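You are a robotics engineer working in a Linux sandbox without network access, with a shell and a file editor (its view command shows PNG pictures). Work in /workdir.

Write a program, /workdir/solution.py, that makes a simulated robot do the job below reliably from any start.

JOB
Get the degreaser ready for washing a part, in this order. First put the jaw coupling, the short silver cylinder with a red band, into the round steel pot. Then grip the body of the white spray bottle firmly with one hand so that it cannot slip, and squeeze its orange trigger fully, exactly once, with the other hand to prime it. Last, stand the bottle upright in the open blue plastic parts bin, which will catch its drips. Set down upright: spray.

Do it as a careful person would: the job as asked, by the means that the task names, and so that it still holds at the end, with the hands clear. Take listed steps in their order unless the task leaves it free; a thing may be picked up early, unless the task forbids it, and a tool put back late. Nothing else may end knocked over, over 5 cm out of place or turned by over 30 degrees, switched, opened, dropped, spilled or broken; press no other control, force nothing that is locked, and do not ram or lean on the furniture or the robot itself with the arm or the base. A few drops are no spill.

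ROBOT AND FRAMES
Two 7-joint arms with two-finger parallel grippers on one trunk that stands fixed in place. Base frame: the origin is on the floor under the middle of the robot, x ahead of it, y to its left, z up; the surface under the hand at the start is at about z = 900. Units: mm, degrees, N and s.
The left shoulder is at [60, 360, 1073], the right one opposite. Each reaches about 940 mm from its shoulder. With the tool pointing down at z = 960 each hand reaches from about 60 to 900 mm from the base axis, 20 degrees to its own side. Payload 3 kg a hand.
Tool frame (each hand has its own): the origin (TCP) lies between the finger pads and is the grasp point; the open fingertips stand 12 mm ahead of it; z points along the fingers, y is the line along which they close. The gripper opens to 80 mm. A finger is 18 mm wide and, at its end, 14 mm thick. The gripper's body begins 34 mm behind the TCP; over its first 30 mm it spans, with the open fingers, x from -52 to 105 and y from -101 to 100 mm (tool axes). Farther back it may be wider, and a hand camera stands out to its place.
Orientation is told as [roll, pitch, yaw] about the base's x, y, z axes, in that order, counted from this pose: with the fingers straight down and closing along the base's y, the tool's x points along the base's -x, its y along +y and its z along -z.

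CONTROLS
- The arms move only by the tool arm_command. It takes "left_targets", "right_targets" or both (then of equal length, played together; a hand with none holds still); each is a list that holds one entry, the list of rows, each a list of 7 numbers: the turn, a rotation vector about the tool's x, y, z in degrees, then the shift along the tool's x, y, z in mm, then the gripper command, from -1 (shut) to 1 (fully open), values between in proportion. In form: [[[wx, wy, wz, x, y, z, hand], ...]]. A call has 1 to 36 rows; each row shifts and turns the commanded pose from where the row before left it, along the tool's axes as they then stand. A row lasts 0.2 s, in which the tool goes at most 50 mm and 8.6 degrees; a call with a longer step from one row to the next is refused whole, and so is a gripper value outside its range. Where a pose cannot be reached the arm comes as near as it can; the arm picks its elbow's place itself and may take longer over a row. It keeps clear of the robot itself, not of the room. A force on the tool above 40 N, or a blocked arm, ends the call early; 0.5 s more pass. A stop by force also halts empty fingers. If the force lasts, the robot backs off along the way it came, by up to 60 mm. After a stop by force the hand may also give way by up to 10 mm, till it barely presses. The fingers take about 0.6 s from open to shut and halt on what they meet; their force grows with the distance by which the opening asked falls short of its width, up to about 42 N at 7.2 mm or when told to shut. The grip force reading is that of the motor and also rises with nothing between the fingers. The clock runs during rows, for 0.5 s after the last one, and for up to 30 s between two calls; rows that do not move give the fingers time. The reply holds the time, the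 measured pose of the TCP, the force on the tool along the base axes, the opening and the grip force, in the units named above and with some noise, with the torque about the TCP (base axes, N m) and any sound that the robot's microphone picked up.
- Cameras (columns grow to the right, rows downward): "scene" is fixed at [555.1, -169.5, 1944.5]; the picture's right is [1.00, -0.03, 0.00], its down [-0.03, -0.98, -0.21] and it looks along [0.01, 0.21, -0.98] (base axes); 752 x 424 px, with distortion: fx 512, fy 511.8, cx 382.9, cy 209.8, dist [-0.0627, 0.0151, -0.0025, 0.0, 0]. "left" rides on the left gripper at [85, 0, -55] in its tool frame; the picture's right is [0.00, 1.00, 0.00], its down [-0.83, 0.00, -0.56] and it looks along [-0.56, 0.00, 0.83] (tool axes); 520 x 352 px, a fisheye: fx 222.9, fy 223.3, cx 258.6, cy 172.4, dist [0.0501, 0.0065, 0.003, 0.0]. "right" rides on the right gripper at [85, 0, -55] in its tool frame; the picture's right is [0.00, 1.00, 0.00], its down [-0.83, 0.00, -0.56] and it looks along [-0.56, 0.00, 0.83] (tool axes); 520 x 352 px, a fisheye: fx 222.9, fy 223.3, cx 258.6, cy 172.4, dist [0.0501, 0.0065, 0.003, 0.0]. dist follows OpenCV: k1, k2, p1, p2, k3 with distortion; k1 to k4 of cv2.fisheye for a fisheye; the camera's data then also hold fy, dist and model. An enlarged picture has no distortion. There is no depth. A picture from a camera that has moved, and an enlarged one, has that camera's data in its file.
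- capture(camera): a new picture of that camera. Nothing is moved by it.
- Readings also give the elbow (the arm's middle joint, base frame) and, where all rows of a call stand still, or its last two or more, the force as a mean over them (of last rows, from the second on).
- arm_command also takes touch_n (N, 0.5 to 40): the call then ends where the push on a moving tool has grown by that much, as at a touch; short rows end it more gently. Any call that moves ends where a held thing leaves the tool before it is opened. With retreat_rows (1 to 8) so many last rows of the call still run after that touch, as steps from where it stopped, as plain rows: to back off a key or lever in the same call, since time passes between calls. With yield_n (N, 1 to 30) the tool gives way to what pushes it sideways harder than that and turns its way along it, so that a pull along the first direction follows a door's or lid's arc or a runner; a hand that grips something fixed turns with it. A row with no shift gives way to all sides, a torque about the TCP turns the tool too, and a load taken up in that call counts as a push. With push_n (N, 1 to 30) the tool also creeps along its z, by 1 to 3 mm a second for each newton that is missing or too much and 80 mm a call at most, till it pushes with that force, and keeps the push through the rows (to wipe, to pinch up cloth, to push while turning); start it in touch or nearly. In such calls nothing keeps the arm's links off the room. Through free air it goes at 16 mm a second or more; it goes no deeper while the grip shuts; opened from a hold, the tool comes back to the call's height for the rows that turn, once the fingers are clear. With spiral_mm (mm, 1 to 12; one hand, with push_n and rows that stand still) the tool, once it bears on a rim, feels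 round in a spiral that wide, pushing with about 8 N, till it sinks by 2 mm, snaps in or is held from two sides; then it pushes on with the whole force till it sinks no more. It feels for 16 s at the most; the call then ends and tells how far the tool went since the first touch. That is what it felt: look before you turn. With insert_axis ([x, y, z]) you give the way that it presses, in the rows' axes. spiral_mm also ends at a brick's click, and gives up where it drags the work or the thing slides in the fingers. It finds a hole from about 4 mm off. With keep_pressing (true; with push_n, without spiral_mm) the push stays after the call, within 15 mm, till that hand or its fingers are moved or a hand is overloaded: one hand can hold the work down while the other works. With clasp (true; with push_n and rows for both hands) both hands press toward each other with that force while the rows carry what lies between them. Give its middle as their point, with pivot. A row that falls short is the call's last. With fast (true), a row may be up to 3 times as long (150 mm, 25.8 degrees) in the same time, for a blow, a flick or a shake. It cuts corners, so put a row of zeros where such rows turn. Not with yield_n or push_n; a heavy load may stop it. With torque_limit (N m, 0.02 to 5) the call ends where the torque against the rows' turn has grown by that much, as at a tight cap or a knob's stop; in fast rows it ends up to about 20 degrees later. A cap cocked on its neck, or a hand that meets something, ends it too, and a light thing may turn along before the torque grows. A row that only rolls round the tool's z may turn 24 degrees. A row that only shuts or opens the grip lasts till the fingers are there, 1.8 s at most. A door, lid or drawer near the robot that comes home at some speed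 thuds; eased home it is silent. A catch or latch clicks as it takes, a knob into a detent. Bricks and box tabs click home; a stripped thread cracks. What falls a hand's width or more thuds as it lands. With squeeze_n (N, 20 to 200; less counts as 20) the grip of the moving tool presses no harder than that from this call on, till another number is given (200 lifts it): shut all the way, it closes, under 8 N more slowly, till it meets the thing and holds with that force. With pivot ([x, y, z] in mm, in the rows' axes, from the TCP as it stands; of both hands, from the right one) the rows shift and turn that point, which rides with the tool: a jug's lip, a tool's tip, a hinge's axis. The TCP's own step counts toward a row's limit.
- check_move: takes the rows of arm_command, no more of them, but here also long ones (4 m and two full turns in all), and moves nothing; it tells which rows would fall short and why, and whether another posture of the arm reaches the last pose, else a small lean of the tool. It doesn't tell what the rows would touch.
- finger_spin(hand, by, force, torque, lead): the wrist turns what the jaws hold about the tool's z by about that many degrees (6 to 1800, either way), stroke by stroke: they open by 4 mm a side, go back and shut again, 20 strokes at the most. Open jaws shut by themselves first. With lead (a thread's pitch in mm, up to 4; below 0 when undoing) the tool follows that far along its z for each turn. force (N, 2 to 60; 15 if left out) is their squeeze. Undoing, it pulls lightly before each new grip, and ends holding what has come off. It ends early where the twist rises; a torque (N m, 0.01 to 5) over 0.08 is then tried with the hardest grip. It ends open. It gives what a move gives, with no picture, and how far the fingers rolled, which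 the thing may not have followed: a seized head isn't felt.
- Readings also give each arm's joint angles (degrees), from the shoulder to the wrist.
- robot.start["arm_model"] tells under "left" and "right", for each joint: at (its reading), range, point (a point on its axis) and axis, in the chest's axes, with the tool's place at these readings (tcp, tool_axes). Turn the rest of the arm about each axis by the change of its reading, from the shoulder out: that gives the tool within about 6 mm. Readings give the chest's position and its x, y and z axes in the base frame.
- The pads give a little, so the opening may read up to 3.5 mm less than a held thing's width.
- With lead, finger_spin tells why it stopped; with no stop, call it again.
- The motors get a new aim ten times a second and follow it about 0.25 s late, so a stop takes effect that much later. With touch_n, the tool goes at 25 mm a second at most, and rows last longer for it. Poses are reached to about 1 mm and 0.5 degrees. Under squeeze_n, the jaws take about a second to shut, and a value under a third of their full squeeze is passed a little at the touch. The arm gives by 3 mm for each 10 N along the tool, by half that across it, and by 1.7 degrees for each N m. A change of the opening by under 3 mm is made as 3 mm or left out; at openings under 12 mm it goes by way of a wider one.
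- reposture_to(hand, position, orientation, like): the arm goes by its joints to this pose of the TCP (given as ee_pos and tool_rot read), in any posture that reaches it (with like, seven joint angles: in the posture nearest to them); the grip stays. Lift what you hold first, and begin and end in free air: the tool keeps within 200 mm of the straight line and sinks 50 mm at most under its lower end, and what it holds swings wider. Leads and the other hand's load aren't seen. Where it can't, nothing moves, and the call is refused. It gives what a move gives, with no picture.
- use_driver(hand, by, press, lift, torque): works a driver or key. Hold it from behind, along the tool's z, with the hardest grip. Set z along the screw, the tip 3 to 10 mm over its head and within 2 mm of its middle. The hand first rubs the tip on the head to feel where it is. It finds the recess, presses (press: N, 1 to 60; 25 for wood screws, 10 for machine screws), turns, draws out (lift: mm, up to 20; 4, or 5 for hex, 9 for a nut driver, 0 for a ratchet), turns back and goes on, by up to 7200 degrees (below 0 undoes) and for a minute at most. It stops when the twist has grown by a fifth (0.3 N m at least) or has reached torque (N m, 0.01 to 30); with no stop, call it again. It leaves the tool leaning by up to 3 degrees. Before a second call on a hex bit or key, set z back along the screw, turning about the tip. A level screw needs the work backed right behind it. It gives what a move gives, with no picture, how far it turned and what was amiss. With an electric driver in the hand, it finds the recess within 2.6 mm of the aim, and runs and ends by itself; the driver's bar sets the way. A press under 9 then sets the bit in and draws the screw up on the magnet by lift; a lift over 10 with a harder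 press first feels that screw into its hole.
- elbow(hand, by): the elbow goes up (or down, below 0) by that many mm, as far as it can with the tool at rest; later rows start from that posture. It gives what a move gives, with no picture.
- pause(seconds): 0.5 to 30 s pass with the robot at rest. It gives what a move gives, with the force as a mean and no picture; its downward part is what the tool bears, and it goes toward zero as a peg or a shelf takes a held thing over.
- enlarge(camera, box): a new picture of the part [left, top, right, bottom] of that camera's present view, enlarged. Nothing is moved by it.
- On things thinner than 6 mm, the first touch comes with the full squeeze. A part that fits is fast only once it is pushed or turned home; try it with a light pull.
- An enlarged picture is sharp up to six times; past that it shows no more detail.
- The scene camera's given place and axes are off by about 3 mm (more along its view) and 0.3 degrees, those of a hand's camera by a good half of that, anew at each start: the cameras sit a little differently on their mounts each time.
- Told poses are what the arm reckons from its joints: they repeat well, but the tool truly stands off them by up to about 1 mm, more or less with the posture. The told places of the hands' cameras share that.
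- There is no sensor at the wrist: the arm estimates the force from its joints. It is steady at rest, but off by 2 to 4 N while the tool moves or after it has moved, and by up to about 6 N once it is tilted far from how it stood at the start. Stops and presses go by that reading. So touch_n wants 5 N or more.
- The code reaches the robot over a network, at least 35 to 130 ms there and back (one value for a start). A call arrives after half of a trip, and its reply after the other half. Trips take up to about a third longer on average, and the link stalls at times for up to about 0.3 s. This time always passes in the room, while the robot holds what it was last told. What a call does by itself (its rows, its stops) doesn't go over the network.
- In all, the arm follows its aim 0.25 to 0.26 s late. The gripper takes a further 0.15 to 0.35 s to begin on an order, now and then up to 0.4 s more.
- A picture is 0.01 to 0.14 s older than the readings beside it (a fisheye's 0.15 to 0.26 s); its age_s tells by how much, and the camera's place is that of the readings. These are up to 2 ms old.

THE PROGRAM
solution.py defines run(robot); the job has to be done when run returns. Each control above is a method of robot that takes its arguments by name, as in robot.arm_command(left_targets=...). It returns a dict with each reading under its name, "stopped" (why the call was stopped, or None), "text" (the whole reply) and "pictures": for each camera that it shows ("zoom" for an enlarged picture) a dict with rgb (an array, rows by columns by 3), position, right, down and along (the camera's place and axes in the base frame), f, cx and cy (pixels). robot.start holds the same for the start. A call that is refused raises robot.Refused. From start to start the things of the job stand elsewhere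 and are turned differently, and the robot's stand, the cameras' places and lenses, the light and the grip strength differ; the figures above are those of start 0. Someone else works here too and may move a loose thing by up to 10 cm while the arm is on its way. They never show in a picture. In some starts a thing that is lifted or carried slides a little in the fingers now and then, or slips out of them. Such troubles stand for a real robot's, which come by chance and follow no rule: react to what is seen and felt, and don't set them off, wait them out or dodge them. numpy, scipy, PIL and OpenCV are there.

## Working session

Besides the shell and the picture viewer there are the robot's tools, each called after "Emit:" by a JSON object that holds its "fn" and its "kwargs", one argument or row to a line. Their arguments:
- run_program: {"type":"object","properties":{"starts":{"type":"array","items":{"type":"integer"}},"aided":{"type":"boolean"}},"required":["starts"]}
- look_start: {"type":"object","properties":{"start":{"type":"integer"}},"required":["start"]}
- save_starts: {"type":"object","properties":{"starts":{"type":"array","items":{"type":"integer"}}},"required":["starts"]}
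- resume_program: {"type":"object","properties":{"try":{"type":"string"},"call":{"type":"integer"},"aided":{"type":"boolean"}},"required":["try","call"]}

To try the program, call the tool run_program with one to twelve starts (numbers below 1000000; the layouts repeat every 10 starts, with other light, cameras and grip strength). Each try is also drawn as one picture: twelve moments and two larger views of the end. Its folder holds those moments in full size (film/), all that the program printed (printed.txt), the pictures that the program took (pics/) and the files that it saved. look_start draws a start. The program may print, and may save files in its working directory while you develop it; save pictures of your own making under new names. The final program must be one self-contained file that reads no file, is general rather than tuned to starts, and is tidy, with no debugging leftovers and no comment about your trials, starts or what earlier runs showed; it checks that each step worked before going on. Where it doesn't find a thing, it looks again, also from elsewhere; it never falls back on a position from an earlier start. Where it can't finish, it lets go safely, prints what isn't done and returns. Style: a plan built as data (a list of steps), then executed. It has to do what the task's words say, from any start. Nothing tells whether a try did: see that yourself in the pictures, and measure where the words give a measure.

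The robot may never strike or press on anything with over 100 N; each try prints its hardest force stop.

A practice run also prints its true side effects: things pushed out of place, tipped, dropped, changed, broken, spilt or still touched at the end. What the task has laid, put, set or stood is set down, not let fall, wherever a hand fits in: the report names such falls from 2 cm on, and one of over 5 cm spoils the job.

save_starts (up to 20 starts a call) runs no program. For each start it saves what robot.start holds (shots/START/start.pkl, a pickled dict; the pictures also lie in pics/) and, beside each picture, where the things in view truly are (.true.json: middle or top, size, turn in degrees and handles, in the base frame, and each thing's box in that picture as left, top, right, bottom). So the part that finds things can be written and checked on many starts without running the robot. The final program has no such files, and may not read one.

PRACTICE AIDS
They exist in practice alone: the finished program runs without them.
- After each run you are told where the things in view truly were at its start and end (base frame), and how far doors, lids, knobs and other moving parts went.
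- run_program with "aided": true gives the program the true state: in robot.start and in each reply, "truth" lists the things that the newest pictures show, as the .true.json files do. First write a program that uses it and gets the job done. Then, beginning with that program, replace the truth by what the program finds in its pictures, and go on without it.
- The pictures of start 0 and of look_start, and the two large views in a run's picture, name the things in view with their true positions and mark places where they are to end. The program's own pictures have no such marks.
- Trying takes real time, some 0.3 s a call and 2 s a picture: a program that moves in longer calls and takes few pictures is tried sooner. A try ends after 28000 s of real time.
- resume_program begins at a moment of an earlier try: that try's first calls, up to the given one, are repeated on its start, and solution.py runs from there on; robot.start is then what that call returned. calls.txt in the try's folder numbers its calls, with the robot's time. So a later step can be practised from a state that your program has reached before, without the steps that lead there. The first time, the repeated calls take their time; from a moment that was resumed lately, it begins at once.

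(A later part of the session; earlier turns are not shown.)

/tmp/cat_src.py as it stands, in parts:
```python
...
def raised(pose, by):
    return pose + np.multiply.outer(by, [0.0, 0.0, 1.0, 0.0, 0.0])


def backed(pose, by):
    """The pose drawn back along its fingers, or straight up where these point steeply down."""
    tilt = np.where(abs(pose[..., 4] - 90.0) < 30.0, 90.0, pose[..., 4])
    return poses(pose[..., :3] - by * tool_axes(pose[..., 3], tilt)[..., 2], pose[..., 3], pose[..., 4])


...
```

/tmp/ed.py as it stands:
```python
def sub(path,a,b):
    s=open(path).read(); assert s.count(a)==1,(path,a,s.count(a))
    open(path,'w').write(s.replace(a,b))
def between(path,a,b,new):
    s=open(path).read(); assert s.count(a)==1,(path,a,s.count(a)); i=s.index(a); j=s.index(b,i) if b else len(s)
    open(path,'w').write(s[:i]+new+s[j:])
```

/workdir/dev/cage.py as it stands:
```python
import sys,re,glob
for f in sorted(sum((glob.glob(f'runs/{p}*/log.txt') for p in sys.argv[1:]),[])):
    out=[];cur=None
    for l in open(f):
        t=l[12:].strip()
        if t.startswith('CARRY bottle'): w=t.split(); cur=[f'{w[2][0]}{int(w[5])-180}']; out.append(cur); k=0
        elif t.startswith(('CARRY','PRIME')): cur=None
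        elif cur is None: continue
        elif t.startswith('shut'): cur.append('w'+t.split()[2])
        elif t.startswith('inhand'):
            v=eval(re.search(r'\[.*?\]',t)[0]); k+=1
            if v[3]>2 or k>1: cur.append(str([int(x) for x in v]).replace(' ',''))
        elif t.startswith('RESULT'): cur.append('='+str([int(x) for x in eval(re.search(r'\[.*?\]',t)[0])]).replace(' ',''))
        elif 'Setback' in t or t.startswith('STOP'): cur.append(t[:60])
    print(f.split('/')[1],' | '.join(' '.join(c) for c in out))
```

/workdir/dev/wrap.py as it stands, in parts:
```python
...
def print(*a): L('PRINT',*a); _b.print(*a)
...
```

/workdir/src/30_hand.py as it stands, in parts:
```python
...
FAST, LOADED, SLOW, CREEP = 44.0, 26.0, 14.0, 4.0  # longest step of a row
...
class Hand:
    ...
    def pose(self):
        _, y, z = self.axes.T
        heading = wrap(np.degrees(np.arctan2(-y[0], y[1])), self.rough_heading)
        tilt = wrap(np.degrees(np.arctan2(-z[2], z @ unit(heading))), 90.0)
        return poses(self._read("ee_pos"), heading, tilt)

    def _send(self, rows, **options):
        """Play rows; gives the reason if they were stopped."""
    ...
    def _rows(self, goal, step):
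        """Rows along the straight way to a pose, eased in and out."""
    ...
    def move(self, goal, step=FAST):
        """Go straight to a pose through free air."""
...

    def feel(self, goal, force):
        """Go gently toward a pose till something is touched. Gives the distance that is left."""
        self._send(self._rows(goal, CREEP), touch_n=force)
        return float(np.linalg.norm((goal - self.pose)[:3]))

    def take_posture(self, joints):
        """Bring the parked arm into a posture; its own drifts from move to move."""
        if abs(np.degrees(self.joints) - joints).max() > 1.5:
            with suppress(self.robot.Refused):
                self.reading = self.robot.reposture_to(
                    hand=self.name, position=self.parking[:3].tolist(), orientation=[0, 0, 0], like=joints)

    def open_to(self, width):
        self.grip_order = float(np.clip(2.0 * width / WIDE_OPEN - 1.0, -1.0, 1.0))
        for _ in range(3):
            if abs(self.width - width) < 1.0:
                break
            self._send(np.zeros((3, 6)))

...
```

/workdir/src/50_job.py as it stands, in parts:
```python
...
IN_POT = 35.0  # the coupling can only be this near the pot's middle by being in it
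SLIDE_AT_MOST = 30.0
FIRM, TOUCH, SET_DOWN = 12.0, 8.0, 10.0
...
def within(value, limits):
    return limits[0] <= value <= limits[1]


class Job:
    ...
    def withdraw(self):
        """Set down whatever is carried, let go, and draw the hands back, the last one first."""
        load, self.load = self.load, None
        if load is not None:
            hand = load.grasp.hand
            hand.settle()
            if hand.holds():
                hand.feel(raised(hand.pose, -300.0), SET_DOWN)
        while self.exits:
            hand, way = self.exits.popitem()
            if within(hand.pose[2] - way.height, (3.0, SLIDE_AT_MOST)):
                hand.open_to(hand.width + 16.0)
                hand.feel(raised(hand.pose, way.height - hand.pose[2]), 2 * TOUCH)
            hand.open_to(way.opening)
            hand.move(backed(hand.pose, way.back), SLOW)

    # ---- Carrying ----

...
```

Emit:
{"fn": "run_program", "kwargs": {
  "starts": [13,30,26,39],
  "aided": true
}}

```text
start 13: the program ran to its end; ended at 422 s after 246 calls; force stops 0; side effects: degreaser tipped; degreaser is still touched; degreaser trigger is still touched; picture: runs/025_start13/film.png
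truly, at the start (base frame, mm): jaw coupling middle [756.0, -225.0, 928.0], turned -11.0 degrees; oil pot middle [569.0, 132.0, 940.0], turned -155.0 degrees; degreaser spray middle [799.0, 96.0, 1035.0], turned -8.0 degrees; degreaser spray trigger middle [762.0, 101.0, 1125.0], turned to -0.0 degrees (shut 0.0, open 20.0); blue parts bin top [908.0, 296.0, 904.0], turned 2.0 degrees; housing blank middle [400.0, 220.0, 915.0], turned -93.0 degrees; sponge middle [420.0, -220.0, 916.0]; housing blank middle [400.0, 100.0, 915.0], turned -86.0 degrees; belt pulley middle [650.0, -234.0, 915.0], turned -93.0 degrees; housing blank middle [400.0, -20.0, 915.0], turned -79.0 degrees
truly, at the end (base frame, mm): jaw coupling middle [756.0, -225.0, 928.0], turned -11.0 degrees; oil pot middle [569.0, 132.0, 940.0], turned -155.0 degrees; degreaser spray middle [365.0, 457.0, 1298.0], turned -89.0 degrees; degreaser spray trigger middle [275.0, 490.0, 1312.0], turned to -0.0 degrees (shut 0.0, open 20.0); blue parts bin top [908.0, 296.0, 904.0], turned 2.0 degrees; bow shackle middle [400.0, -506.0, 910.0], turned -93.0 degrees; housing blank middle [400.0, 220.0, 915.0], turned -93.0 degrees; bow shackle middle [520.0, -506.0, 910.0], turned -86.0 degrees; sponge middle [420.0, -220.0, 916.0]
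truly, parts that move: degreaser spray trigger turns from 0 (shut) to 20 (open) degrees: -0 at the start, -0 to -0 on the way, -0 at the end; main bench screw drawer slides from 0 (shut) to 400 (open) mm: 0 at the start, 0 to 0 on the way, 0 at the end
Setback: the bottle doesn't stand where it was set down
TIPPED

start 30: the program ran to its end; ended at 583 s after 325 calls; force stops 0; side effects: none; picture: runs/025_start30/film.png
truly, at the start (base frame, mm): jaw coupling middle [775.0, -229.0, 928.0], turned 113.0 degrees; oil pot middle [574.0, 49.0, 940.0], turned -29.0 degrees; degreaser spray middle [752.0, 116.0, 1035.0], turned 1.0 degrees; degreaser spray trigger middle [715.0, 115.0, 1125.0], turned to -0.0 degrees (shut 0.0, open 20.0); blue parts bin top [635.0, 256.0, 904.0], turned -98.0 degrees; blue parts bin middle [635.0, 256.0, 945.0], turned -98.0 degrees; sponge middle [420.0, -220.0, 916.0]; housing blank middle [400.0, -20.0, 915.0], turned -79.0 degrees; housing blank middle [400.0, 220.0, 915.0], turned -93.0 degrees; belt pulley middle [591.0, -320.0, 915.0], turned -93.0 degrees; housing blank middle [400.0, 100.0, 915.0], turned -86.0 degrees
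truly, at the end (base frame, mm): jaw coupling middle [775.0, -229.0, 928.0], turned 113.0 degrees; oil pot middle [574.0, 49.0, 940.0], turned -29.0 degrees; degreaser spray middle [734.0, -96.0, 1035.0], turned 43.0 degrees; degreaser spray trigger middle [708.0, -121.0, 1125.0], turned to -0.0 degrees (shut 0.0, open 20.0); blue parts bin top [635.0, 256.0, 904.0], turned -98.0 degrees; bow shackle middle [400.0, -506.0, 910.0], turned -93.0 degrees; housing blank middle [400.0, 220.0, 915.0], turned -93.0 degrees; bow shackle middle [520.0, -506.0, 910.0], turned -86.0 degrees; sponge middle [420.0, -220.0, 916.0]
truly, parts that move: degreaser spray trigger turns from 0 (shut) to 20 (open) degrees: -0 at the start, -0 to -0 on the way, -0 at the end

start 26: the program ran to its end; ended at 567 s after 318 calls; force stops 0; side effects: none; picture: runs/025_start26/film.png
truly, at the start (base frame, mm): jaw coupling middle [773.0, -247.0, 928.0], turned -154.0 degrees; oil pot middle [523.0, -22.0, 940.0], turned 19.0 degrees; degreaser spray middle [722.0, 122.0, 1035.0], turned -177.0 degrees; degreaser spray trigger middle [758.0, 124.0, 1125.0], turned to -0.0 degrees (shut 0.0, open 20.0); blue parts bin top [502.0, 312.0, 904.0], turned -168.0 degrees; blue parts bin middle [502.0, 312.0, 945.0], turned -168.0 degrees; housing blank middle [350.0, 220.0, 915.0], turned -93.0 degrees; belt pulley middle [600.0, -261.0, 915.0], turned -93.0 degrees; housing blank middle [350.0, 100.0, 915.0], turned -86.0 degrees; sponge middle [370.0, -220.0, 916.0]; housing blank middle [350.0, -20.0, 915.0], turned -79.0 degrees
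truly, at the end (base frame, mm): jaw coupling middle [773.0, -247.0, 928.0], turned -154.0 degrees; oil pot middle [523.0, -22.0, 940.0], turned 19.0 degrees; degreaser spray middle [657.0, 37.0, 1035.0], turned -165.0 degrees; degreaser spray trigger middle [692.0, 46.0, 1125.0], turned to -0.0 degrees (shut 0.0, open 20.0); blue parts bin top [502.0, 312.0, 904.0], turned -168.0 degrees; bow shackle middle [350.0, -506.0, 910.0], turned -93.0 degrees; bow shackle middle [470.0, -506.0, 910.0], turned -86.0 degrees; housing blank middle [350.0, 220.0, 915.0], turned -93.0 degrees; sponge middle [370.0, -220.0, 916.0]; blue parts bin middle [502.0, 312.0, 945.0], turned -168.0 degrees
truly, parts that move: degreaser spray trigger turns from 0 (shut) to 20 (open) degrees: -0 at the start, -0 to -0 on the way, -0 at the end

start 39: the program ran to its end; ended at 553 s after 314 calls; force stops 0; side effects: none; picture: runs/025_start39/film.png
truly, at the start (base frame, mm): jaw coupling middle [770.0, -253.0, 928.0], turned -48.0 degrees; oil pot middle [469.0, 163.0, 940.0], turned 77.0 degrees; degreaser spray middle [706.0, -118.0, 1035.0], turned -170.0 degrees; degreaser spray trigger middle [743.0, -111.0, 1125.0], turned to -0.0 degrees (shut 0.0, open 20.0); blue parts bin top [675.0, 209.0, 904.0], turned -15.0 degrees; blue parts bin middle [675.0, 209.0, 945.0], turned -15.0 degrees; belt pulley middle [600.0, -253.0, 915.0], turned -93.0 degrees; sponge middle [370.0, -270.0, 916.0]; housing blank middle [350.0, 170.0, 915.0], turned -93.0 degrees; housing blank middle [350.0, -70.0, 915.0], turned -79.0 degrees; bow shackle middle [470.0, -556.0, 910.0], turned -86.0 degrees
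truly, at the end (base frame, mm): jaw coupling middle [770.0, -253.0, 928.0], turned -48.0 degrees; oil pot middle [469.0, 163.0, 940.0], turned 77.0 degrees; degreaser spray middle [774.0, -137.0, 1035.0], turned 168.0 degrees; degreaser spray trigger middle [810.0, -144.0, 1125.0], turned to -0.0 degrees (shut 0.0, open 20.0); blue parts bin top [675.0, 209.0, 904.0], turned -15.0 degrees; bow shackle middle [350.0, -556.0, 910.0], turned -93.0 degrees; sponge middle [370.0, -270.0, 916.0]; bow shackle middle [470.0, -556.0, 910.0], turned -86.0 degrees
truly, parts that move: degreaser spray trigger turns from 0 (shut) to 20 (open) degrees: -0 at the start, -0 to -0 on the way, -0 at the end
```

```bash
cd /workdir && python dev/cage.py 025 | cut -c1-400
```

```text
025_start13 l104 w15.7 =[2,-1,4] | l104 w15.4 =[1,-2,4] | l104 w15.1 =[1,-2,3] | l104 w15.1 =[1,-5,4] | l104 w16.0 [17,2,-55,3] =[-3,-9,5] | l104 w15.7 [16,2,-56,3] PRINT Setback: the bottle doesn't stand where it was set dow
025_start26 r104 w15.2 =[-1,0,4] | r104 w14.4 =[0,1,3] | l-104 w15.5 =[-2,0,-2] | r104 w15.2 =[0,-1,4] | l-104 w15.9 =[-1,-2,-2] | r-104 w15.2 =[-2,0,-3] | r-104 w14.1 =[1,1,-5] | l-104 w15.2 =[-2,-1,-3]
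025_start30 r-104 w15.4 =[4,-2,-3] | l104 w15.4 =[0,1,3] | l104 w14.5 =[3,0,3] | r104 w14.8 =[2,-4,5] | r-104 w14.8 =[4,-3,-3] | r104 w14.5 =[5,1,4] | r104 w14.5 =[5,-2,5] | r104 w15.1 =[3,0,3]
025_start39 l-104 w15.2 =[0,0,-6] | l-104 w14.7 =[-1,1,-6] | l-104 w15.0 =[0,0,-6] | r104 w15.1 =[-1,-2,4] | r104 w14.4 =[-1,-1,3] | r104 w14.5 =[2,-1,3] | r104 w14.4 =[0,-1,4] | r104 w14.6 =[0,-2,4]
```

```bash
cd /workdir && grep -B16 -A6 "Setback" runs/025_start13/log.txt | cut -c1-170
```

```text
[209   358] move left [721.0, 202.0, 1239.0, 80.0, 180.0] off 0.6 dq 1.0 w 64.4
[210   361] move left [721.0, 202.0, 1083.0, 80.0, 180.0] off 0.7 dq 1.0 w 64.4
[212   362] track left bottle True [702.0, 108.0, 900.0, 160.0] err [0.8, 0.9, 0.0, 2.0] tilt 0 tcp z 1082.7
[215   365] track left bottle True [701.0, 108.0, 900.0, 161.0] err [0.5, 1.2, 0.0, 2.6] tilt 0 tcp z 1082.8
[218   367] track left bottle True [701.0, 107.0, 900.0, 159.0] err [0.5, 0.4, 0.0, 0.6] tilt 0 tcp z 1082.9
[221   370] track left bottle True [701.0, 107.0, 900.0, 158.0] err [0.4, 0.4, 0.0, 0.3] tilt 0 tcp z 1083.0
[222   372] feel left left 0.4 z 1083.2 w 64.4 [-4.2, -1.9, -2.1]
[224   373] track left bottle True [701.0, 108.0, 900.0, 158.0] err [0.7, 1.0, 0.0, -0.1] tilt 0 tcp z 1083.1
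[226   381]   inhand [19.0, 2.0, -54.0, 0.0] z 1089.3 w 15.7
[226   381] shut left 15.7 21.0
[227   385]   inhand [16.0, 2.0, -56.0, 3.0] z 1202.7 w 14.6
[227   385] move left [698.0, 90.0, 1205.0, 80.0, 180.0] off 2.4 dq 1.0 w 14.6
[228   388] move left [638.0, 235.0, 1205.0, 115.0, 180.0] off 0.8 dq 0.0 w 15.1
[229   395] feel left left 36.6 z 1117.6 w 15.1 [-4.1, -0.7, -9.2]
[231   400] move left [593.0, 336.0, 1116.0, 114.0, 180.0] off 2.2 dq 1.0 w 64.1
[233   402] track left bottle False [632.0, 251.0, 900.0, -170.0] err [68.8, -86.2, -14.0, -6.7] tilt 5 tcp z 1118.3
[233   402] PRINT Setback: the bottle doesn't stand where it was set down
[237   403] changes True [('pot', 'err [1.2, 0.3, 0.0, 0.0] tilt 0'), ('bottle', 'err [1.8, 20.6, -14.0, 177.8] tilt 5'), ('bin', 'err [6.6, -0.1, 0.0, -0.0] tilt 0')]
[238   414] move left [300.0, 430.0, 1440.0, 0.0, 90.0] off 3.9 dq 2.0 w 63.6
[240   416] move left [300.0, 430.0, 1290.0, 0.0, 90.0] off 3.2 dq 1.0 w 63.6
[246   418] survey pot [570.0, 132.0, 900.0, 0.0] err [1.2, -0.2, 0.0, 0.0] tilt 0
[246   418] survey bottle [664.0, 485.0, 900.0, 122.0] err [298.9, 31.0, -349.0, 30.8] tilt 84
[246   418] survey bin [911.0, 301.0, 900.0, -90.0] err [3.0, 5.2, 0.0, -2.1] tilt 0
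```

```bash
cd /workdir && python - <<'E'
import glob,re,collections,numpy as np
D=collections.defaultdict(list)
for f in sorted(glob.glob('runs/01[136]*/log.txt')+glob.glob('runs/02[2-5]*/log.txt')):
    cur=None
    for l in open(f):
        t=l[12:].strip()
        if t.startswith('CARRY'): w=t.split(); cur=w[3] if f>'runs/02' or w[3]=='coupling' else None; k='in'
        elif t.startswith('PRIME'): cur='prime'; k='in'
        elif t.startswith('shut') and cur!='prime': k='down'
        elif t.startswith('feel') and cur:
            w=t.split(); D[cur+' '+k].append((float(w[3]),f.split('/')[1],l[1:4],t[t.index('w '):]))
            if k=='down': k='dip'
for k,v in D.items():
    a=np.array([x[0] for x in v]); print(k,len(a),np.percentile(a,[0,10,50,90,97,100]).round(1))
    for x in sorted(v)[-3:]: print('    ',x)
E
sed -n 227,231p runs/025_start13/calls.txt | cut -c1-200
```

```text
coupling in 59 [0.2 0.4 0.7 1.  1.1 1.1]
     (1.1, '016_start26', ' 19', 'w 79.9 [1.5, -2.0, 0.4]')
     (1.1, '016_start34', ' 43', 'w 80.0 [-0.4, 0.3, 1.7]')
     (1.1, '022_start50', ' 20', 'w 79.9 [1.4, -0.6, 0.1]')
coupling down 41 [2.000e-01 6.000e-01 9.000e-01 2.200e+00 4.170e+01 2.669e+02]
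     (18.6, '016_start35', ' 86', 'w 37.8 [-1.0, 0.1, -1.5]')
     (47.5, '016_start26', ' 64', 'w 0.0 [-0.5, -1.1, 1.2]')
     (266.9, '011_start6', ' 77', 'w 0.0 [0.4, 0.2, 1.3]')
prime in 78 [ 0.2  0.3  0.6  1.1  1.3 13.3]
     (1.3, '013_start26', '110', 'w 79.9 [-1.2, 0.1, -0.7]')
     (1.4, '011_start9', '101', 'w 79.9 [3.1, -2.6, 2.6]')
     (13.3, '013_start26', ' 82', 'w 79.9 [-1.2, -3.2, 1.3]')
coupling dip 1 [300. 300. 300. 300. 300. 300.]
     (300.0, '016_start35', ' 88', 'w 37.8 [-1.2, 1.0, -0.7]')
neck in 206 [0.1 0.3 0.7 1.  1.2 1.6]
     (1.5, '024_start44', ' 62', 'w 63.8 [-0.7, -1.2, -1.8]')
     (1.5, '025_start39', ' 64', 'w 64.0 [-3.1, 0.2, -0.7]')
     (1.6, '024_start26', '174', 'w 63.6 [0.0, -0.6, 0.4]')
neck down 206 [ 7.4  7.8  8.4  9.4  9.7 36.6]
     (10.0, '023_start38', '253', 'w 14.0 [0.6, -0.9, 4.5]')
     (10.2, '022_start50', '110', 'w 16.3 [6.1, 2.3, 0.0]')
     (36.6, '025_start13', '229', 'w 15.1 [-4.1, -0.7, -9.2]')
neck dip 115 [0.1 0.2 0.8 5.3 5.8 6.9]
     (5.8, '024_start35', '232', 'w 32.0 [-1.0, -2.5, 4.1]')
     (6.3, '024_start41', '114', 'w 30.8 [-1.8, -1.9, 1.7]')
     (6.9, '024_start41', ' 39', 'w 31.3 [-1.7, -0.4, 1.0]')
227 384.6 s arm_command
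228 387.8 s arm_command
229 394.8 s arm_command
230 397.3 s arm_command
231 400.5 s arm_command
```

```bash
cd /workdir && python - <<'E'
import sys; sys.path.insert(0,'/tmp')
from ed import *
between('src/30_hand.py','    def feel(','    def take_posture','''    def feel(self, goal, force):
        """Go gently toward a pose till something is touched. Gives the distance that is left.

        The force is only estimated, so a touch counts when it comes twice at the same place.
        """
        left = np.inf
        for _ in range(5):
            stopped = self._send(self._rows(goal, CREEP), touch_n=force)
            before, left = left, float(np.linalg.norm((goal - self.pose)[:3]))
            if not stopped or before - left < 2.0:
                break
        return left

''')
p='src/50_job.py'
between(p,'''            if within(hand.pose[2] - way.height''','''            hand.move(backed(hand.pose, way.back), SLOW)''','''            hand.open_to(way.opening)
            if within(hand.pose[2] - way.height, (3.0, SLIDE_AT_MOST + 8.0)):
                hand.feel(backed(raised(hand.pose, way.height - hand.pose[2]), 3.0), 2 * TOUCH)
''')
sub(p,"SLIDE_AT_MOST = 30.0","SLIDE_AT_MOST = 15.0")
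E
./build.sh dev
```

```text
1541 solution.py
```

Emit:
{"fn": "run_program", "kwargs": {
  "starts": [52,53,54,56,57,58,59,22,26,34,37,39],
  "aided": true
}}

```text
start 52: the program ran to its end; ended at 294 s after 184 calls; force stops 0; side effects: none; picture: runs/026_start52/film.png
truly, at the start (base frame, mm): jaw coupling middle [705.0, -166.0, 928.0], turned -61.0 degrees; oil pot middle [559.0, 322.0, 940.0], turned 90.0 degrees; degreaser spray middle [818.0, -140.0, 1035.0], turned -99.0 degrees; degreaser spray trigger middle [824.0, -103.0, 1125.0], turned to -0.0 degrees (shut 0.0, open 20.0); blue parts bin top [702.0, 117.0, 904.0], turned -20.0 degrees; housing blank middle [350.0, 150.0, 915.0], turned -86.0 degrees; housing blank middle [350.0, 270.0, 915.0], turned -93.0 degrees; belt pulley middle [600.0, -321.0, 915.0], turned -93.0 degrees; housing blank middle [350.0, 30.0, 915.0], turned -79.0 degrees; blue parts bin middle [702.0, 117.0, 945.0], turned -20.0 degrees; sponge middle [370.0, -170.0, 916.0]; bow shackle middle [470.0, -456.0, 910.0], turned -86.0 degrees; bow shackle middle [350.0, -456.0, 910.0], turned -93.0 degrees; hand file middle [750.0, -450.0, 911.0], turned -93.0 degrees
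truly, at the end (base frame, mm): jaw coupling middle [557.0, 323.0, 934.0], turned 0.0 degrees; oil pot middle [558.0, 323.0, 940.0], turned 90.0 degrees; degreaser spray middle [700.0, 124.0, 1039.0], turned -82.0 degrees; degreaser spray trigger middle [696.0, 160.0, 1129.0], turned to -0.0 degrees (shut 0.0, open 20.0); blue parts bin top [702.0, 117.0, 904.0], turned -20.0 degrees; bow shackle middle [350.0, -456.0, 910.0], turned -93.0 degrees; housing blank middle [350.0, 270.0, 915.0], turned -93.0 degrees; bow shackle middle [470.0, -456.0, 910.0], turned -86.0 degrees
truly, parts that move: degreaser spray trigger turns from 0 (shut) to 20 (open) degrees: -0 at the start, -0 to 20 on the way, -0 at the end
Done: put the jaw coupling into the pot
Done: hold the bottle and squeeze its trigger once
Setback: the bottle's neck isn't between the fingers
Done: stand the bottle in the bin

start 53: the program ran to its end; ended at 570 s after 341 calls; force stops 0; side effects: none; picture: runs/026_start53/film.png
truly, at the start (base frame, mm): jaw coupling middle [756.0, -225.0, 928.0], turned -11.0 degrees; oil pot middle [569.0, 132.0, 940.0], turned -155.0 degrees; degreaser spray middle [799.0, 96.0, 1035.0], turned -8.0 degrees; degreaser spray trigger middle [762.0, 101.0, 1125.0], turned to -0.0 degrees (shut 0.0, open 20.0); blue parts bin top [908.0, 296.0, 904.0], turned 2.0 degrees; housing blank middle [400.0, 220.0, 915.0], turned -93.0 degrees; housing blank middle [400.0, -20.0, 915.0], turned -79.0 degrees; sponge middle [420.0, -220.0, 916.0]; housing blank middle [400.0, 100.0, 915.0], turned -86.0 degrees; belt pulley middle [650.0, -234.0, 915.0], turned -93.0 degrees
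truly, at the end (base frame, mm): jaw coupling middle [570.0, 133.0, 934.0], turned 89.0 degrees; oil pot middle [569.0, 132.0, 940.0], turned -157.0 degrees; degreaser spray middle [910.0, 287.0, 1039.0], turned 108.0 degrees; degreaser spray trigger middle [921.0, 252.0, 1129.0], turned to -0.0 degrees (shut 0.0, open 20.0); bow shackle middle [400.0, -506.0, 910.0], turned -93.0 degrees; housing blank middle [400.0, 220.0, 915.0], turned -93.0 degrees; bow shackle middle [520.0, -506.0, 910.0], turned -86.0 degrees; sponge middle [420.0, -220.0, 916.0]
truly, parts that move: degreaser spray trigger turns from 0 (shut) to 20 (open) degrees: -0 at the start, -0 to 20 on the way, -0 at the end; main bench screw drawer slides from 0 (shut) to 400 (open) mm: 0 at the start, 0 to 0 on the way, 0 at the end
Setback: the right hand was stopped in row 7 (right hand): the held thing left the tool; the commanded pose is now the measured one
Setback: the right hand was stopped in row 15 (right hand): the held thing left the tool; the commanded pose is now the measured one
Setback: the left hand was stopped in row 11 (left hand): the held thing left the tool; the commanded pose is now the measured one
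Setback: the coupling is no longer where it was
Done: put the jaw coupling into the pot
Done: hold the bottle and squeeze its trigger once
Done: stand the bottle in the bin

start 54: the program ran to its end; ended at 621 s after 401 calls; force stops 0; side effects: none; picture: runs/026_start54/film.png
truly, at the start (base frame, mm): jaw coupling middle [713.0, -268.0, 928.0], turned -34.0 degrees; oil pot middle [631.0, -39.0, 940.0], turned -26.0 degrees; degreaser spray middle [792.0, -142.0, 1035.0], turned -75.0 degrees; degreaser spray trigger middle [783.0, -106.0, 1125.0], turned to -0.0 degrees (shut 0.0, open 20.0); blue parts bin top [849.0, 167.0, 904.0], turned 77.0 degrees; sponge middle [370.0, -220.0, 916.0]; belt pulley middle [600.0, -399.0, 915.0], turned -93.0 degrees; housing blank middle [350.0, 100.0, 915.0], turned -86.0 degrees; housing blank middle [350.0, 220.0, 915.0], turned -93.0 degrees; bow shackle middle [470.0, -506.0, 910.0], turned -86.0 degrees; housing blank middle [350.0, -20.0, 915.0], turned -79.0 degrees; bow shackle middle [350.0, -506.0, 910.0], turned -93.0 degrees
truly, at the end (base frame, mm): jaw coupling middle [628.0, -40.0, 934.0], turned 28.0 degrees; oil pot middle [630.0, -39.0, 940.0], turned -26.0 degrees; degreaser spray middle [473.0, -98.0, 1035.0], turned -63.0 degrees; degreaser spray trigger middle [457.0, -66.0, 1125.0], turned to -0.0 degrees (shut 0.0, open 20.0); blue parts bin top [849.0, 167.0, 904.0], turned 77.0 degrees; bow shackle middle [350.0, -506.0, 910.0], turned -93.0 degrees; bow shackle middle [470.0, -506.0, 910.0], turned -86.0 degrees; housing blank middle [350.0, 220.0, 915.0], turned -93.0 degrees; sponge middle [370.0, -220.0, 916.0]
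truly, parts that move: degreaser spray trigger turns from 0 (shut) to 20 (open) degrees: -0 at the start, -0 to 20 on the way, -0 at the end
Done: put the jaw coupling into the pot
Done: hold the bottle and squeeze its trigger once
Setback: the bottle has shifted
Setback: the bottle has shifted
Setback: the bottle has shifted
Setback: the bottle has shifted
Setback: the bottle has shifted
Setback: the bottle is no longer where it was
Setback: the bottle's neck isn't between the fingers
Setback: the bottle's neck isn't between the fingers
Not done: stand the bottle in the bin

start 56: the program ran to its end; ended at 392 s after 219 calls; force stops 0; side effects: none; picture: runs/026_start56/film.png
truly, at the start (base frame, mm): jaw coupling middle [773.0, -247.0, 928.0], turned -154.0 degrees; oil pot middle [523.0, -22.0, 940.0], turned 19.0 degrees; degreaser spray middle [722.0, 122.0, 1035.0], turned -177.0 degrees; degreaser spray trigger middle [758.0, 124.0, 1125.0], turned to -0.0 degrees (shut 0.0, open 20.0); blue parts bin top [502.0, 312.0, 904.0], turned -168.0 degrees; blue parts bin middle [502.0, 312.0, 945.0], turned -168.0 degrees; housing blank middle [350.0, 220.0, 915.0], turned -93.0 degrees; housing blank middle [350.0, 100.0, 915.0], turned -86.0 degrees; belt pulley middle [600.0, -261.0, 915.0], turned -93.0 degrees; sponge middle [370.0, -220.0, 916.0]; housing blank middle [350.0, -20.0, 915.0], turned -79.0 degrees
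truly, at the end (base frame, mm): jaw coupling middle [525.0, -24.0, 934.0], turned -135.0 degrees; oil pot middle [524.0, -23.0, 940.0], turned 19.0 degrees; degreaser spray middle [505.0, 312.0, 1039.0], turned -99.0 degrees; degreaser spray trigger middle [510.0, 348.0, 1129.0], turned to -0.0 degrees (shut 0.0, open 20.0); blue parts bin top [502.0, 312.0, 904.0], turned -168.0 degrees; bow shackle middle [350.0, -506.0, 910.0], turned -93.0 degrees; bow shackle middle [470.0, -506.0, 910.0], turned -86.0 degrees; housing blank middle [350.0, 220.0, 915.0], turned -93.0 degrees; sponge middle [370.0, -220.0, 916.0]; blue parts bin middle [502.0, 312.0, 945.0], turned -168.0 degrees
truly, parts that move: degreaser spray trigger turns from 0 (shut) to 20 (open) degrees: -0 at the start, -0 to 20 on the way, -0 at the end
Done: put the jaw coupling into the pot
Setback: the bottle's neck isn't between the fingers
Done: hold the bottle and squeeze its trigger once
Done: stand the bottle in the bin

start 57: the program ran to its end; ended at 335 s after 212 calls; force stops 0; side effects: none; picture: runs/026_start57/film.png
truly, at the start (base frame, mm): jaw coupling middle [749.0, -318.0, 928.0], turned -164.0 degrees; oil pot middle [695.0, -194.0, 940.0], turned -6.0 degrees; degreaser spray middle [574.0, -213.0, 1035.0], turned 121.0 degrees; degreaser spray trigger middle [593.0, -245.0, 1125.0], turned to -0.0 degrees (shut 0.0, open 20.0); blue parts bin top [718.0, 249.0, 904.0], turned 144.0 degrees; sponge middle [420.0, -220.0, 916.0]; housing blank middle [400.0, 100.0, 915.0], turned -86.0 degrees; housing blank middle [400.0, -20.0, 915.0], turned -79.0 degrees; bow shackle middle [400.0, -506.0, 910.0], turned -93.0 degrees; housing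 blank middle [400.0, 220.0, 915.0], turned -93.0 degrees; blue parts bin middle [718.0, 249.0, 945.0], turned 144.0 degrees; bow shackle middle [520.0, -506.0, 910.0], turned -86.0 degrees; belt pulley middle [650.0, -472.0, 915.0], turned -93.0 degrees
truly, at the end (base frame, mm): jaw coupling middle [697.0, -196.0, 934.0], turned -180.0 degrees; oil pot middle [697.0, -194.0, 940.0], turned -5.0 degrees; degreaser spray middle [717.0, 239.0, 1039.0], turned 72.0 degrees; degreaser spray trigger middle [706.0, 204.0, 1129.0], turned to -0.0 degrees (shut 0.0, open 20.0); bow shackle middle [400.0, -506.0, 910.0], turned -93.0 degrees; housing blank middle [400.0, 220.0, 915.0], turned -93.0 degrees; bow shackle middle [520.0, -506.0, 910.0], turned -86.0 degrees; sponge middle [420.0, -220.0, 916.0]
truly, parts that move: degreaser spray trigger turns from 0 (shut) to 20 (open) degrees: -0 at the start, -0 to 20 on the way, -0 at the end; main bench screw drawer slides from 0 (shut) to 400 (open) mm: 0 at the start, 0 to 0 on the way, 0 at the end; main bench gauge drawer slides from 0 (shut) to 400 (open) mm: 0 at the start, 0 to 0 on the way, 0 at the end
Setback: the coupling is no longer where it was
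Done: put the jaw coupling into the pot
Done: hold the bottle and squeeze its trigger once
Done: stand the bottle in the bin

start 58: the program ran to its end; ended at 368 s after 219 calls; force stops 0; side effects: none; picture: runs/026_start58/film.png
truly, at the start (base frame, mm): jaw coupling middle [649.0, 133.0, 928.0], turned -96.0 degrees; oil pot middle [611.0, 271.0, 940.0], turned -123.0 degrees; degreaser spray middle [756.0, 94.0, 1035.0], turned -146.0 degrees; degreaser spray trigger middle [787.0, 115.0, 1125.0], turned to -0.0 degrees (shut 0.0, open 20.0); blue parts bin top [874.0, 326.0, 904.0], turned -112.0 degrees; housing blank middle [450.0, 270.0, 915.0], turned -93.0 degrees; sponge middle [470.0, -170.0, 916.0]; housing blank middle [450.0, 30.0, 915.0], turned -79.0 degrees; housing blank middle [450.0, 150.0, 915.0], turned -86.0 degrees; belt pulley middle [700.0, -166.0, 915.0], turned -93.0 degrees
truly, at the end (base frame, mm): jaw coupling middle [607.0, 269.0, 934.0], turned -105.0 degrees; oil pot middle [609.0, 269.0, 940.0], turned -122.0 degrees; degreaser spray middle [886.0, 318.0, 1039.0], turned 165.0 degrees; degreaser spray trigger middle [921.0, 309.0, 1129.0], turned to -0.0 degrees (shut 0.0, open 20.0); blue parts bin top [874.0, 326.0, 904.0], turned -112.0 degrees; bow shackle middle [450.0, -456.0, 910.0], turned -93.0 degrees; housing blank middle [450.0, 270.0, 915.0], turned -93.0 degrees
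truly, parts that move: degreaser spray trigger turns from 0 (shut) to 20 (open) degrees: -0 at the start, -0 to 20 on the way, -0 at the end; main bench screw drawer slides from 0 (shut) to 400 (open) mm: 0 at the start, 0 to 0 on the way, 0 at the end
Done: put the jaw coupling into the pot
Done: hold the bottle and squeeze its trigger once
Setback: the bottle has shifted
Done: stand the bottle in the bin

start 59: the program ran to its end; ended at 432 s after 253 calls; force stops 0; side effects: none; picture: runs/026_start59/film.png
truly, at the start (base frame, mm): jaw coupling middle [770.0, -253.0, 928.0], turned -48.0 degrees; oil pot middle [469.0, 163.0, 940.0], turned 77.0 degrees; degreaser spray middle [706.0, -118.0, 1035.0], turned -170.0 degrees; degreaser spray trigger middle [743.0, -111.0, 1125.0], turned to -0.0 degrees (shut 0.0, open 20.0); blue parts bin top [675.0, 209.0, 904.0], turned -15.0 degrees; blue parts bin middle [675.0, 209.0, 945.0], turned -15.0 degrees; belt pulley middle [600.0, -253.0, 915.0], turned -93.0 degrees; sponge middle [370.0, -270.0, 916.0]; housing blank middle [350.0, -70.0, 915.0], turned -79.0 degrees; housing blank middle [350.0, 170.0, 915.0], turned -93.0 degrees; housing blank middle [350.0, 50.0, 915.0], turned -86.0 degrees
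truly, at the end (base frame, mm): jaw coupling middle [466.0, 166.0, 934.0], turned 32.0 degrees; oil pot middle [468.0, 164.0, 940.0], turned 78.0 degrees; degreaser spray middle [680.0, 214.0, 1039.0], turned -138.0 degrees; degreaser spray trigger middle [707.0, 239.0, 1129.0], turned to -0.0 degrees (shut 0.0, open 20.0); blue parts bin top [675.0, 209.0, 904.0], turned -15.0 degrees; bow shackle middle [350.0, -556.0, 910.0], turned -93.0 degrees; sponge middle [370.0, -270.0, 916.0]; bow shackle middle [470.0, -556.0, 910.0], turned -86.0 degrees
truly, parts that move: degreaser spray trigger turns from 0 (shut) to 20 (open) degrees: -0 at the start, -0 to 20 on the way, -0 at the end
Setback: the right hand was stopped in row 6 (right hand): the held thing left the tool; the commanded pose is now the measured one
Done: put the jaw coupling into the pot
Setback: the bottle has shifted
Done: hold the bottle and squeeze its trigger once
Done: stand the bottle in the bin

start 22: the program ran to its end; ended at 439 s after 280 calls; force stops 0; side effects: none; picture: runs/026_start22/film.png
truly, at the start (base frame, mm): jaw coupling middle [705.0, -166.0, 928.0], turned -61.0 degrees; oil pot middle [559.0, 322.0, 940.0], turned 90.0 degrees; degreaser spray middle [818.0, -140.0, 1035.0], turned -99.0 degrees; degreaser spray trigger middle [824.0, -103.0, 1125.0], turned to -0.0 degrees (shut 0.0, open 20.0); blue parts bin top [702.0, 117.0, 904.0], turned -20.0 degrees; housing blank middle [350.0, 150.0, 915.0], turned -86.0 degrees; housing blank middle [350.0, 270.0, 915.0], turned -93.0 degrees; belt pulley middle [600.0, -321.0, 915.0], turned -93.0 degrees; blue parts bin middle [702.0, 117.0, 945.0], turned -20.0 degrees; housing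 blank middle [350.0, 30.0, 915.0], turned -79.0 degrees; sponge middle [370.0, -170.0, 916.0]; bow shackle middle [470.0, -456.0, 910.0], turned -86.0 degrees; hand file middle [750.0, -450.0, 911.0], turned -93.0 degrees; bow shackle middle [350.0, -456.0, 910.0], turned -93.0 degrees
truly, at the end (base frame, mm): jaw coupling middle [561.0, 321.0, 934.0], turned 45.0 degrees; oil pot middle [559.0, 322.0, 940.0], turned 90.0 degrees; degreaser spray middle [700.0, 121.0, 1039.0], turned -82.0 degrees; degreaser spray trigger middle [695.0, 158.0, 1129.0], turned to -0.0 degrees (shut 0.0, open 20.0); blue parts bin top [702.0, 117.0, 904.0], turned -20.0 degrees; bow shackle middle [350.0, -456.0, 910.0], turned -93.0 degrees; housing blank middle [350.0, 270.0, 915.0], turned -93.0 degrees; bow shackle middle [470.0, -456.0, 910.0], turned -86.0 degrees
truly, parts that move: degreaser spray trigger turns from 0 (shut) to 20 (open) degrees: -0 at the start, -0 to 20 on the way, -0 at the end
Setback: the left hand was stopped in row 13 (left hand): the held thing left the tool; the commanded pose is now the measured one
Setback: the left hand was stopped in row 9 (left hand): the held thing left the tool; the commanded pose is now the measured one
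Setback: the left hand was stopped in row 7 (left hand): the held thing left the tool; the commanded pose is now the measured one
Done: put the jaw coupling into the pot
Done: hold the bottle and squeeze its trigger once
Setback: the bottle has shifted
Done: stand the bottle in the bin

start 26: the program ran to its end; ended at 1454 s after 730 calls; force stops 0; side effects: none; picture: runs/026_start26/film.png
truly, at the start (base frame, mm): jaw coupling middle [773.0, -247.0, 928.0], turned -154.0 degrees; oil pot middle [523.0, -22.0, 940.0], turned 19.0 degrees; degreaser spray middle [722.0, 122.0, 1035.0], turned -177.0 degrees; degreaser spray trigger middle [758.0, 124.0, 1125.0], turned to -0.0 degrees (shut 0.0, open 20.0); blue parts bin top [502.0, 312.0, 904.0], turned -168.0 degrees; blue parts bin middle [502.0, 312.0, 945.0], turned -168.0 degrees; housing blank middle [350.0, 220.0, 915.0], turned -93.0 degrees; belt pulley middle [600.0, -261.0, 915.0], turned -93.0 degrees; housing blank middle [350.0, 100.0, 915.0], turned -86.0 degrees; sponge middle [370.0, -220.0, 916.0]; housing blank middle [350.0, -20.0, 915.0], turned -79.0 degrees
truly, at the end (base frame, mm): jaw coupling middle [523.0, -25.0, 934.0], turned -135.0 degrees; oil pot middle [524.0, -23.0, 940.0], turned 19.0 degrees; degreaser spray middle [759.0, -27.0, 1035.0], turned 162.0 degrees; degreaser spray trigger middle [794.0, -38.0, 1125.0], turned to -0.0 degrees (shut 0.0, open 20.0); blue parts bin top [502.0, 312.0, 904.0], turned -168.0 degrees; bow shackle middle [350.0, -506.0, 910.0], turned -93.0 degrees; bow shackle middle [470.0, -506.0, 910.0], turned -86.0 degrees; housing blank middle [350.0, 220.0, 915.0], turned -93.0 degrees; sponge middle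 [370.0, -220.0, 916.0]; blue parts bin middle [502.0, 312.0, 945.0], turned -168.0 degrees
truly, parts that move: degreaser spray trigger turns from 0 (shut) to 20 (open) degrees: -0 at the start, -0 to -0 on the way, -0 at the end
Done: put the jaw coupling into the pot
Not done: hold the bottle and squeeze its trigger once
Not done: stand the bottle in the bin

start 34: the program ran to its end; ended at 375 s after 218 calls; force stops 0; side effects: none; picture: runs/026_start34/film.png
truly, at the start (base frame, mm): jaw coupling middle [713.0, -268.0, 928.0], turned -34.0 degrees; oil pot middle [631.0, -39.0, 940.0], turned -26.0 degrees; degreaser spray middle [792.0, -142.0, 1035.0], turned -75.0 degrees; blue parts bin top [849.0, 167.0, 904.0], turned 77.0 degrees; belt pulley middle [600.0, -399.0, 915.0], turned -93.0 degrees; housing blank middle [350.0, 100.0, 915.0], turned -86.0 degrees; sponge middle [370.0, -220.0, 916.0]; housing blank middle [350.0, 220.0, 915.0], turned -93.0 degrees; bow shackle middle [470.0, -506.0, 910.0], turned -86.0 degrees; housing blank middle [350.0, -20.0, 915.0], turned -79.0 degrees; bow shackle middle [350.0, -506.0, 910.0], turned -93.0 degrees
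truly, at the end (base frame, mm): jaw coupling middle [631.0, -39.0, 934.0], turned 30.0 degrees; oil pot middle [630.0, -39.0, 940.0], turned -26.0 degrees; degreaser spray middle [846.0, 162.0, 1039.0], turned 10.0 degrees; degreaser spray trigger middle [810.0, 156.0, 1129.0], turned to -0.0 degrees (shut 0.0, open 20.0); bow shackle middle [350.0, -506.0, 910.0], turned -93.0 degrees; bow shackle middle [470.0, -506.0, 910.0], turned -86.0 degrees; housing blank middle [350.0, 220.0, 915.0], turned -93.0 degrees; sponge middle [370.0, -220.0, 916.0]
truly, parts that move: degreaser spray trigger turns from 0 (shut) to 20 (open) degrees: -0 at the start, -0 to 20 on the way, -0 at the end
Setback: the right hand was stopped in row 10 (right hand): the held thing left the tool; the commanded pose is now the measured one
Done: put the jaw coupling into the pot
Done: hold the bottle and squeeze its trigger once
Done: stand the bottle in the bin

start 37: the program ran to its end; ended at 313 s after 189 calls; force stops 0; side effects: none; picture: runs/026_start37/film.png
truly, at the start (base frame, mm): jaw coupling middle [749.0, -318.0, 928.0], turned -164.0 degrees; oil pot middle [695.0, -194.0, 940.0], turned -6.0 degrees; degreaser spray middle [574.0, -213.0, 1035.0], turned 121.0 degrees; degreaser spray trigger middle [593.0, -245.0, 1125.0], turned to -0.0 degrees (shut 0.0, open 20.0); blue parts bin top [718.0, 249.0, 904.0], turned 144.0 degrees; bow shackle middle [520.0, -506.0, 910.0], turned -86.0 degrees; bow shackle middle [400.0, -506.0, 910.0], turned -93.0 degrees; sponge middle [420.0, -220.0, 916.0]; housing blank middle [400.0, 100.0, 915.0], turned -86.0 degrees; housing blank middle [400.0, 220.0, 915.0], turned -93.0 degrees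; belt pulley middle [650.0, -472.0, 915.0], turned -93.0 degrees; housing blank middle [400.0, -20.0, 915.0], turned -79.0 degrees
truly, at the end (base frame, mm): jaw coupling middle [693.0, -195.0, 934.0], turned 165.0 degrees; oil pot middle [695.0, -194.0, 940.0], turned -6.0 degrees; degreaser spray middle [715.0, 241.0, 1039.0], turned 73.0 degrees; degreaser spray trigger middle [704.0, 206.0, 1129.0], turned to -0.0 degrees (shut 0.0, open 20.0); bow shackle middle [400.0, -506.0, 910.0], turned -93.0 degrees; housing blank middle [400.0, 220.0, 915.0], turned -93.0 degrees; bow shackle middle [520.0, -506.0, 910.0], turned -86.0 degrees; sponge middle [420.0, -220.0, 916.0]
truly, parts that move: degreaser spray trigger turns from 0 (shut) to 20 (open) degrees: -0 at the start, -0 to 20 on the way, -0 at the end; main bench screw drawer slides from 0 (shut) to 400 (open) mm: 0 at the start, 0 to 0 on the way, 0 at the end; main bench gauge drawer slides from 0 (shut) to 400 (open) mm: 0 at the start, 0 to 0 on the way, 0 at the end
Done: put the jaw coupling into the pot
Done: hold the bottle and squeeze its trigger once
Done: stand the bottle in the bin

start 39: the program ran to its end; ended at 379 s after 220 calls; force stops 0; side effects: none; picture: runs/026_start39/film.png
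truly, at the start (base frame, mm): jaw coupling middle [770.0, -253.0, 928.0], turned -48.0 degrees; oil pot middle [469.0, 163.0, 940.0], turned 77.0 degrees; degreaser spray middle [706.0, -118.0, 1035.0], turned -170.0 degrees; degreaser spray trigger middle [743.0, -111.0, 1125.0], turned to -0.0 degrees (shut 0.0, open 20.0); blue parts bin top [675.0, 209.0, 904.0], turned -15.0 degrees; blue parts bin middle [675.0, 209.0, 945.0], turned -15.0 degrees; belt pulley middle [600.0, -253.0, 915.0], turned -93.0 degrees; sponge middle [370.0, -270.0, 916.0]; housing blank middle [350.0, 170.0, 915.0], turned -93.0 degrees; housing blank middle [350.0, -70.0, 915.0], turned -79.0 degrees; bow shackle middle [470.0, -556.0, 910.0], turned -86.0 degrees
truly, at the end (base frame, mm): jaw coupling middle [470.0, 163.0, 934.0], turned 31.0 degrees; oil pot middle [470.0, 163.0, 940.0], turned 78.0 degrees; degreaser spray middle [675.0, 220.0, 1039.0], turned -143.0 degrees; degreaser spray trigger middle [704.0, 242.0, 1129.0], turned to -0.0 degrees (shut 0.0, open 20.0); blue parts bin top [675.0, 209.0, 904.0], turned -15.0 degrees; bow shackle middle [350.0, -556.0, 910.0], turned -93.0 degrees; sponge middle [370.0, -270.0, 916.0]; bow shackle middle [470.0, -556.0, 910.0], turned -86.0 degrees
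truly, parts that move: degreaser spray trigger turns from 0 (shut) to 20 (open) degrees: -0 at the start, -0 to 20 on the way, -0 at the end
Setback: the right hand was stopped in row 11 (right hand): the held thing left the tool; the commanded pose is now the measured one
Done: put the jaw coupling into the pot
Done: hold the bottle and squeeze its trigger once
Done: stand the bottle in the bin
```

```bash
cd /workdir; ls; ls runs | tail -15; wc -l src/*
```

```text
__pycache__
build.sh
dev
lst.py
pics
runs
shots
solution.py
src
src_v1
start0
025_start26
025_start30
025_start39
026_start22
026_start26
026_start34
026_start37
026_start39
026_start52
026_start53
026_start54
026_start56
026_start57
026_start58
026_start59
   77 src/00_head.py
  388 src/10_vision.py
  240 src/20_arm.py
  146 src/30_hand.py
  214 src/40_planner.py
  297 src/50_job.py
   99 src/60_plan.py
 1461 total
```

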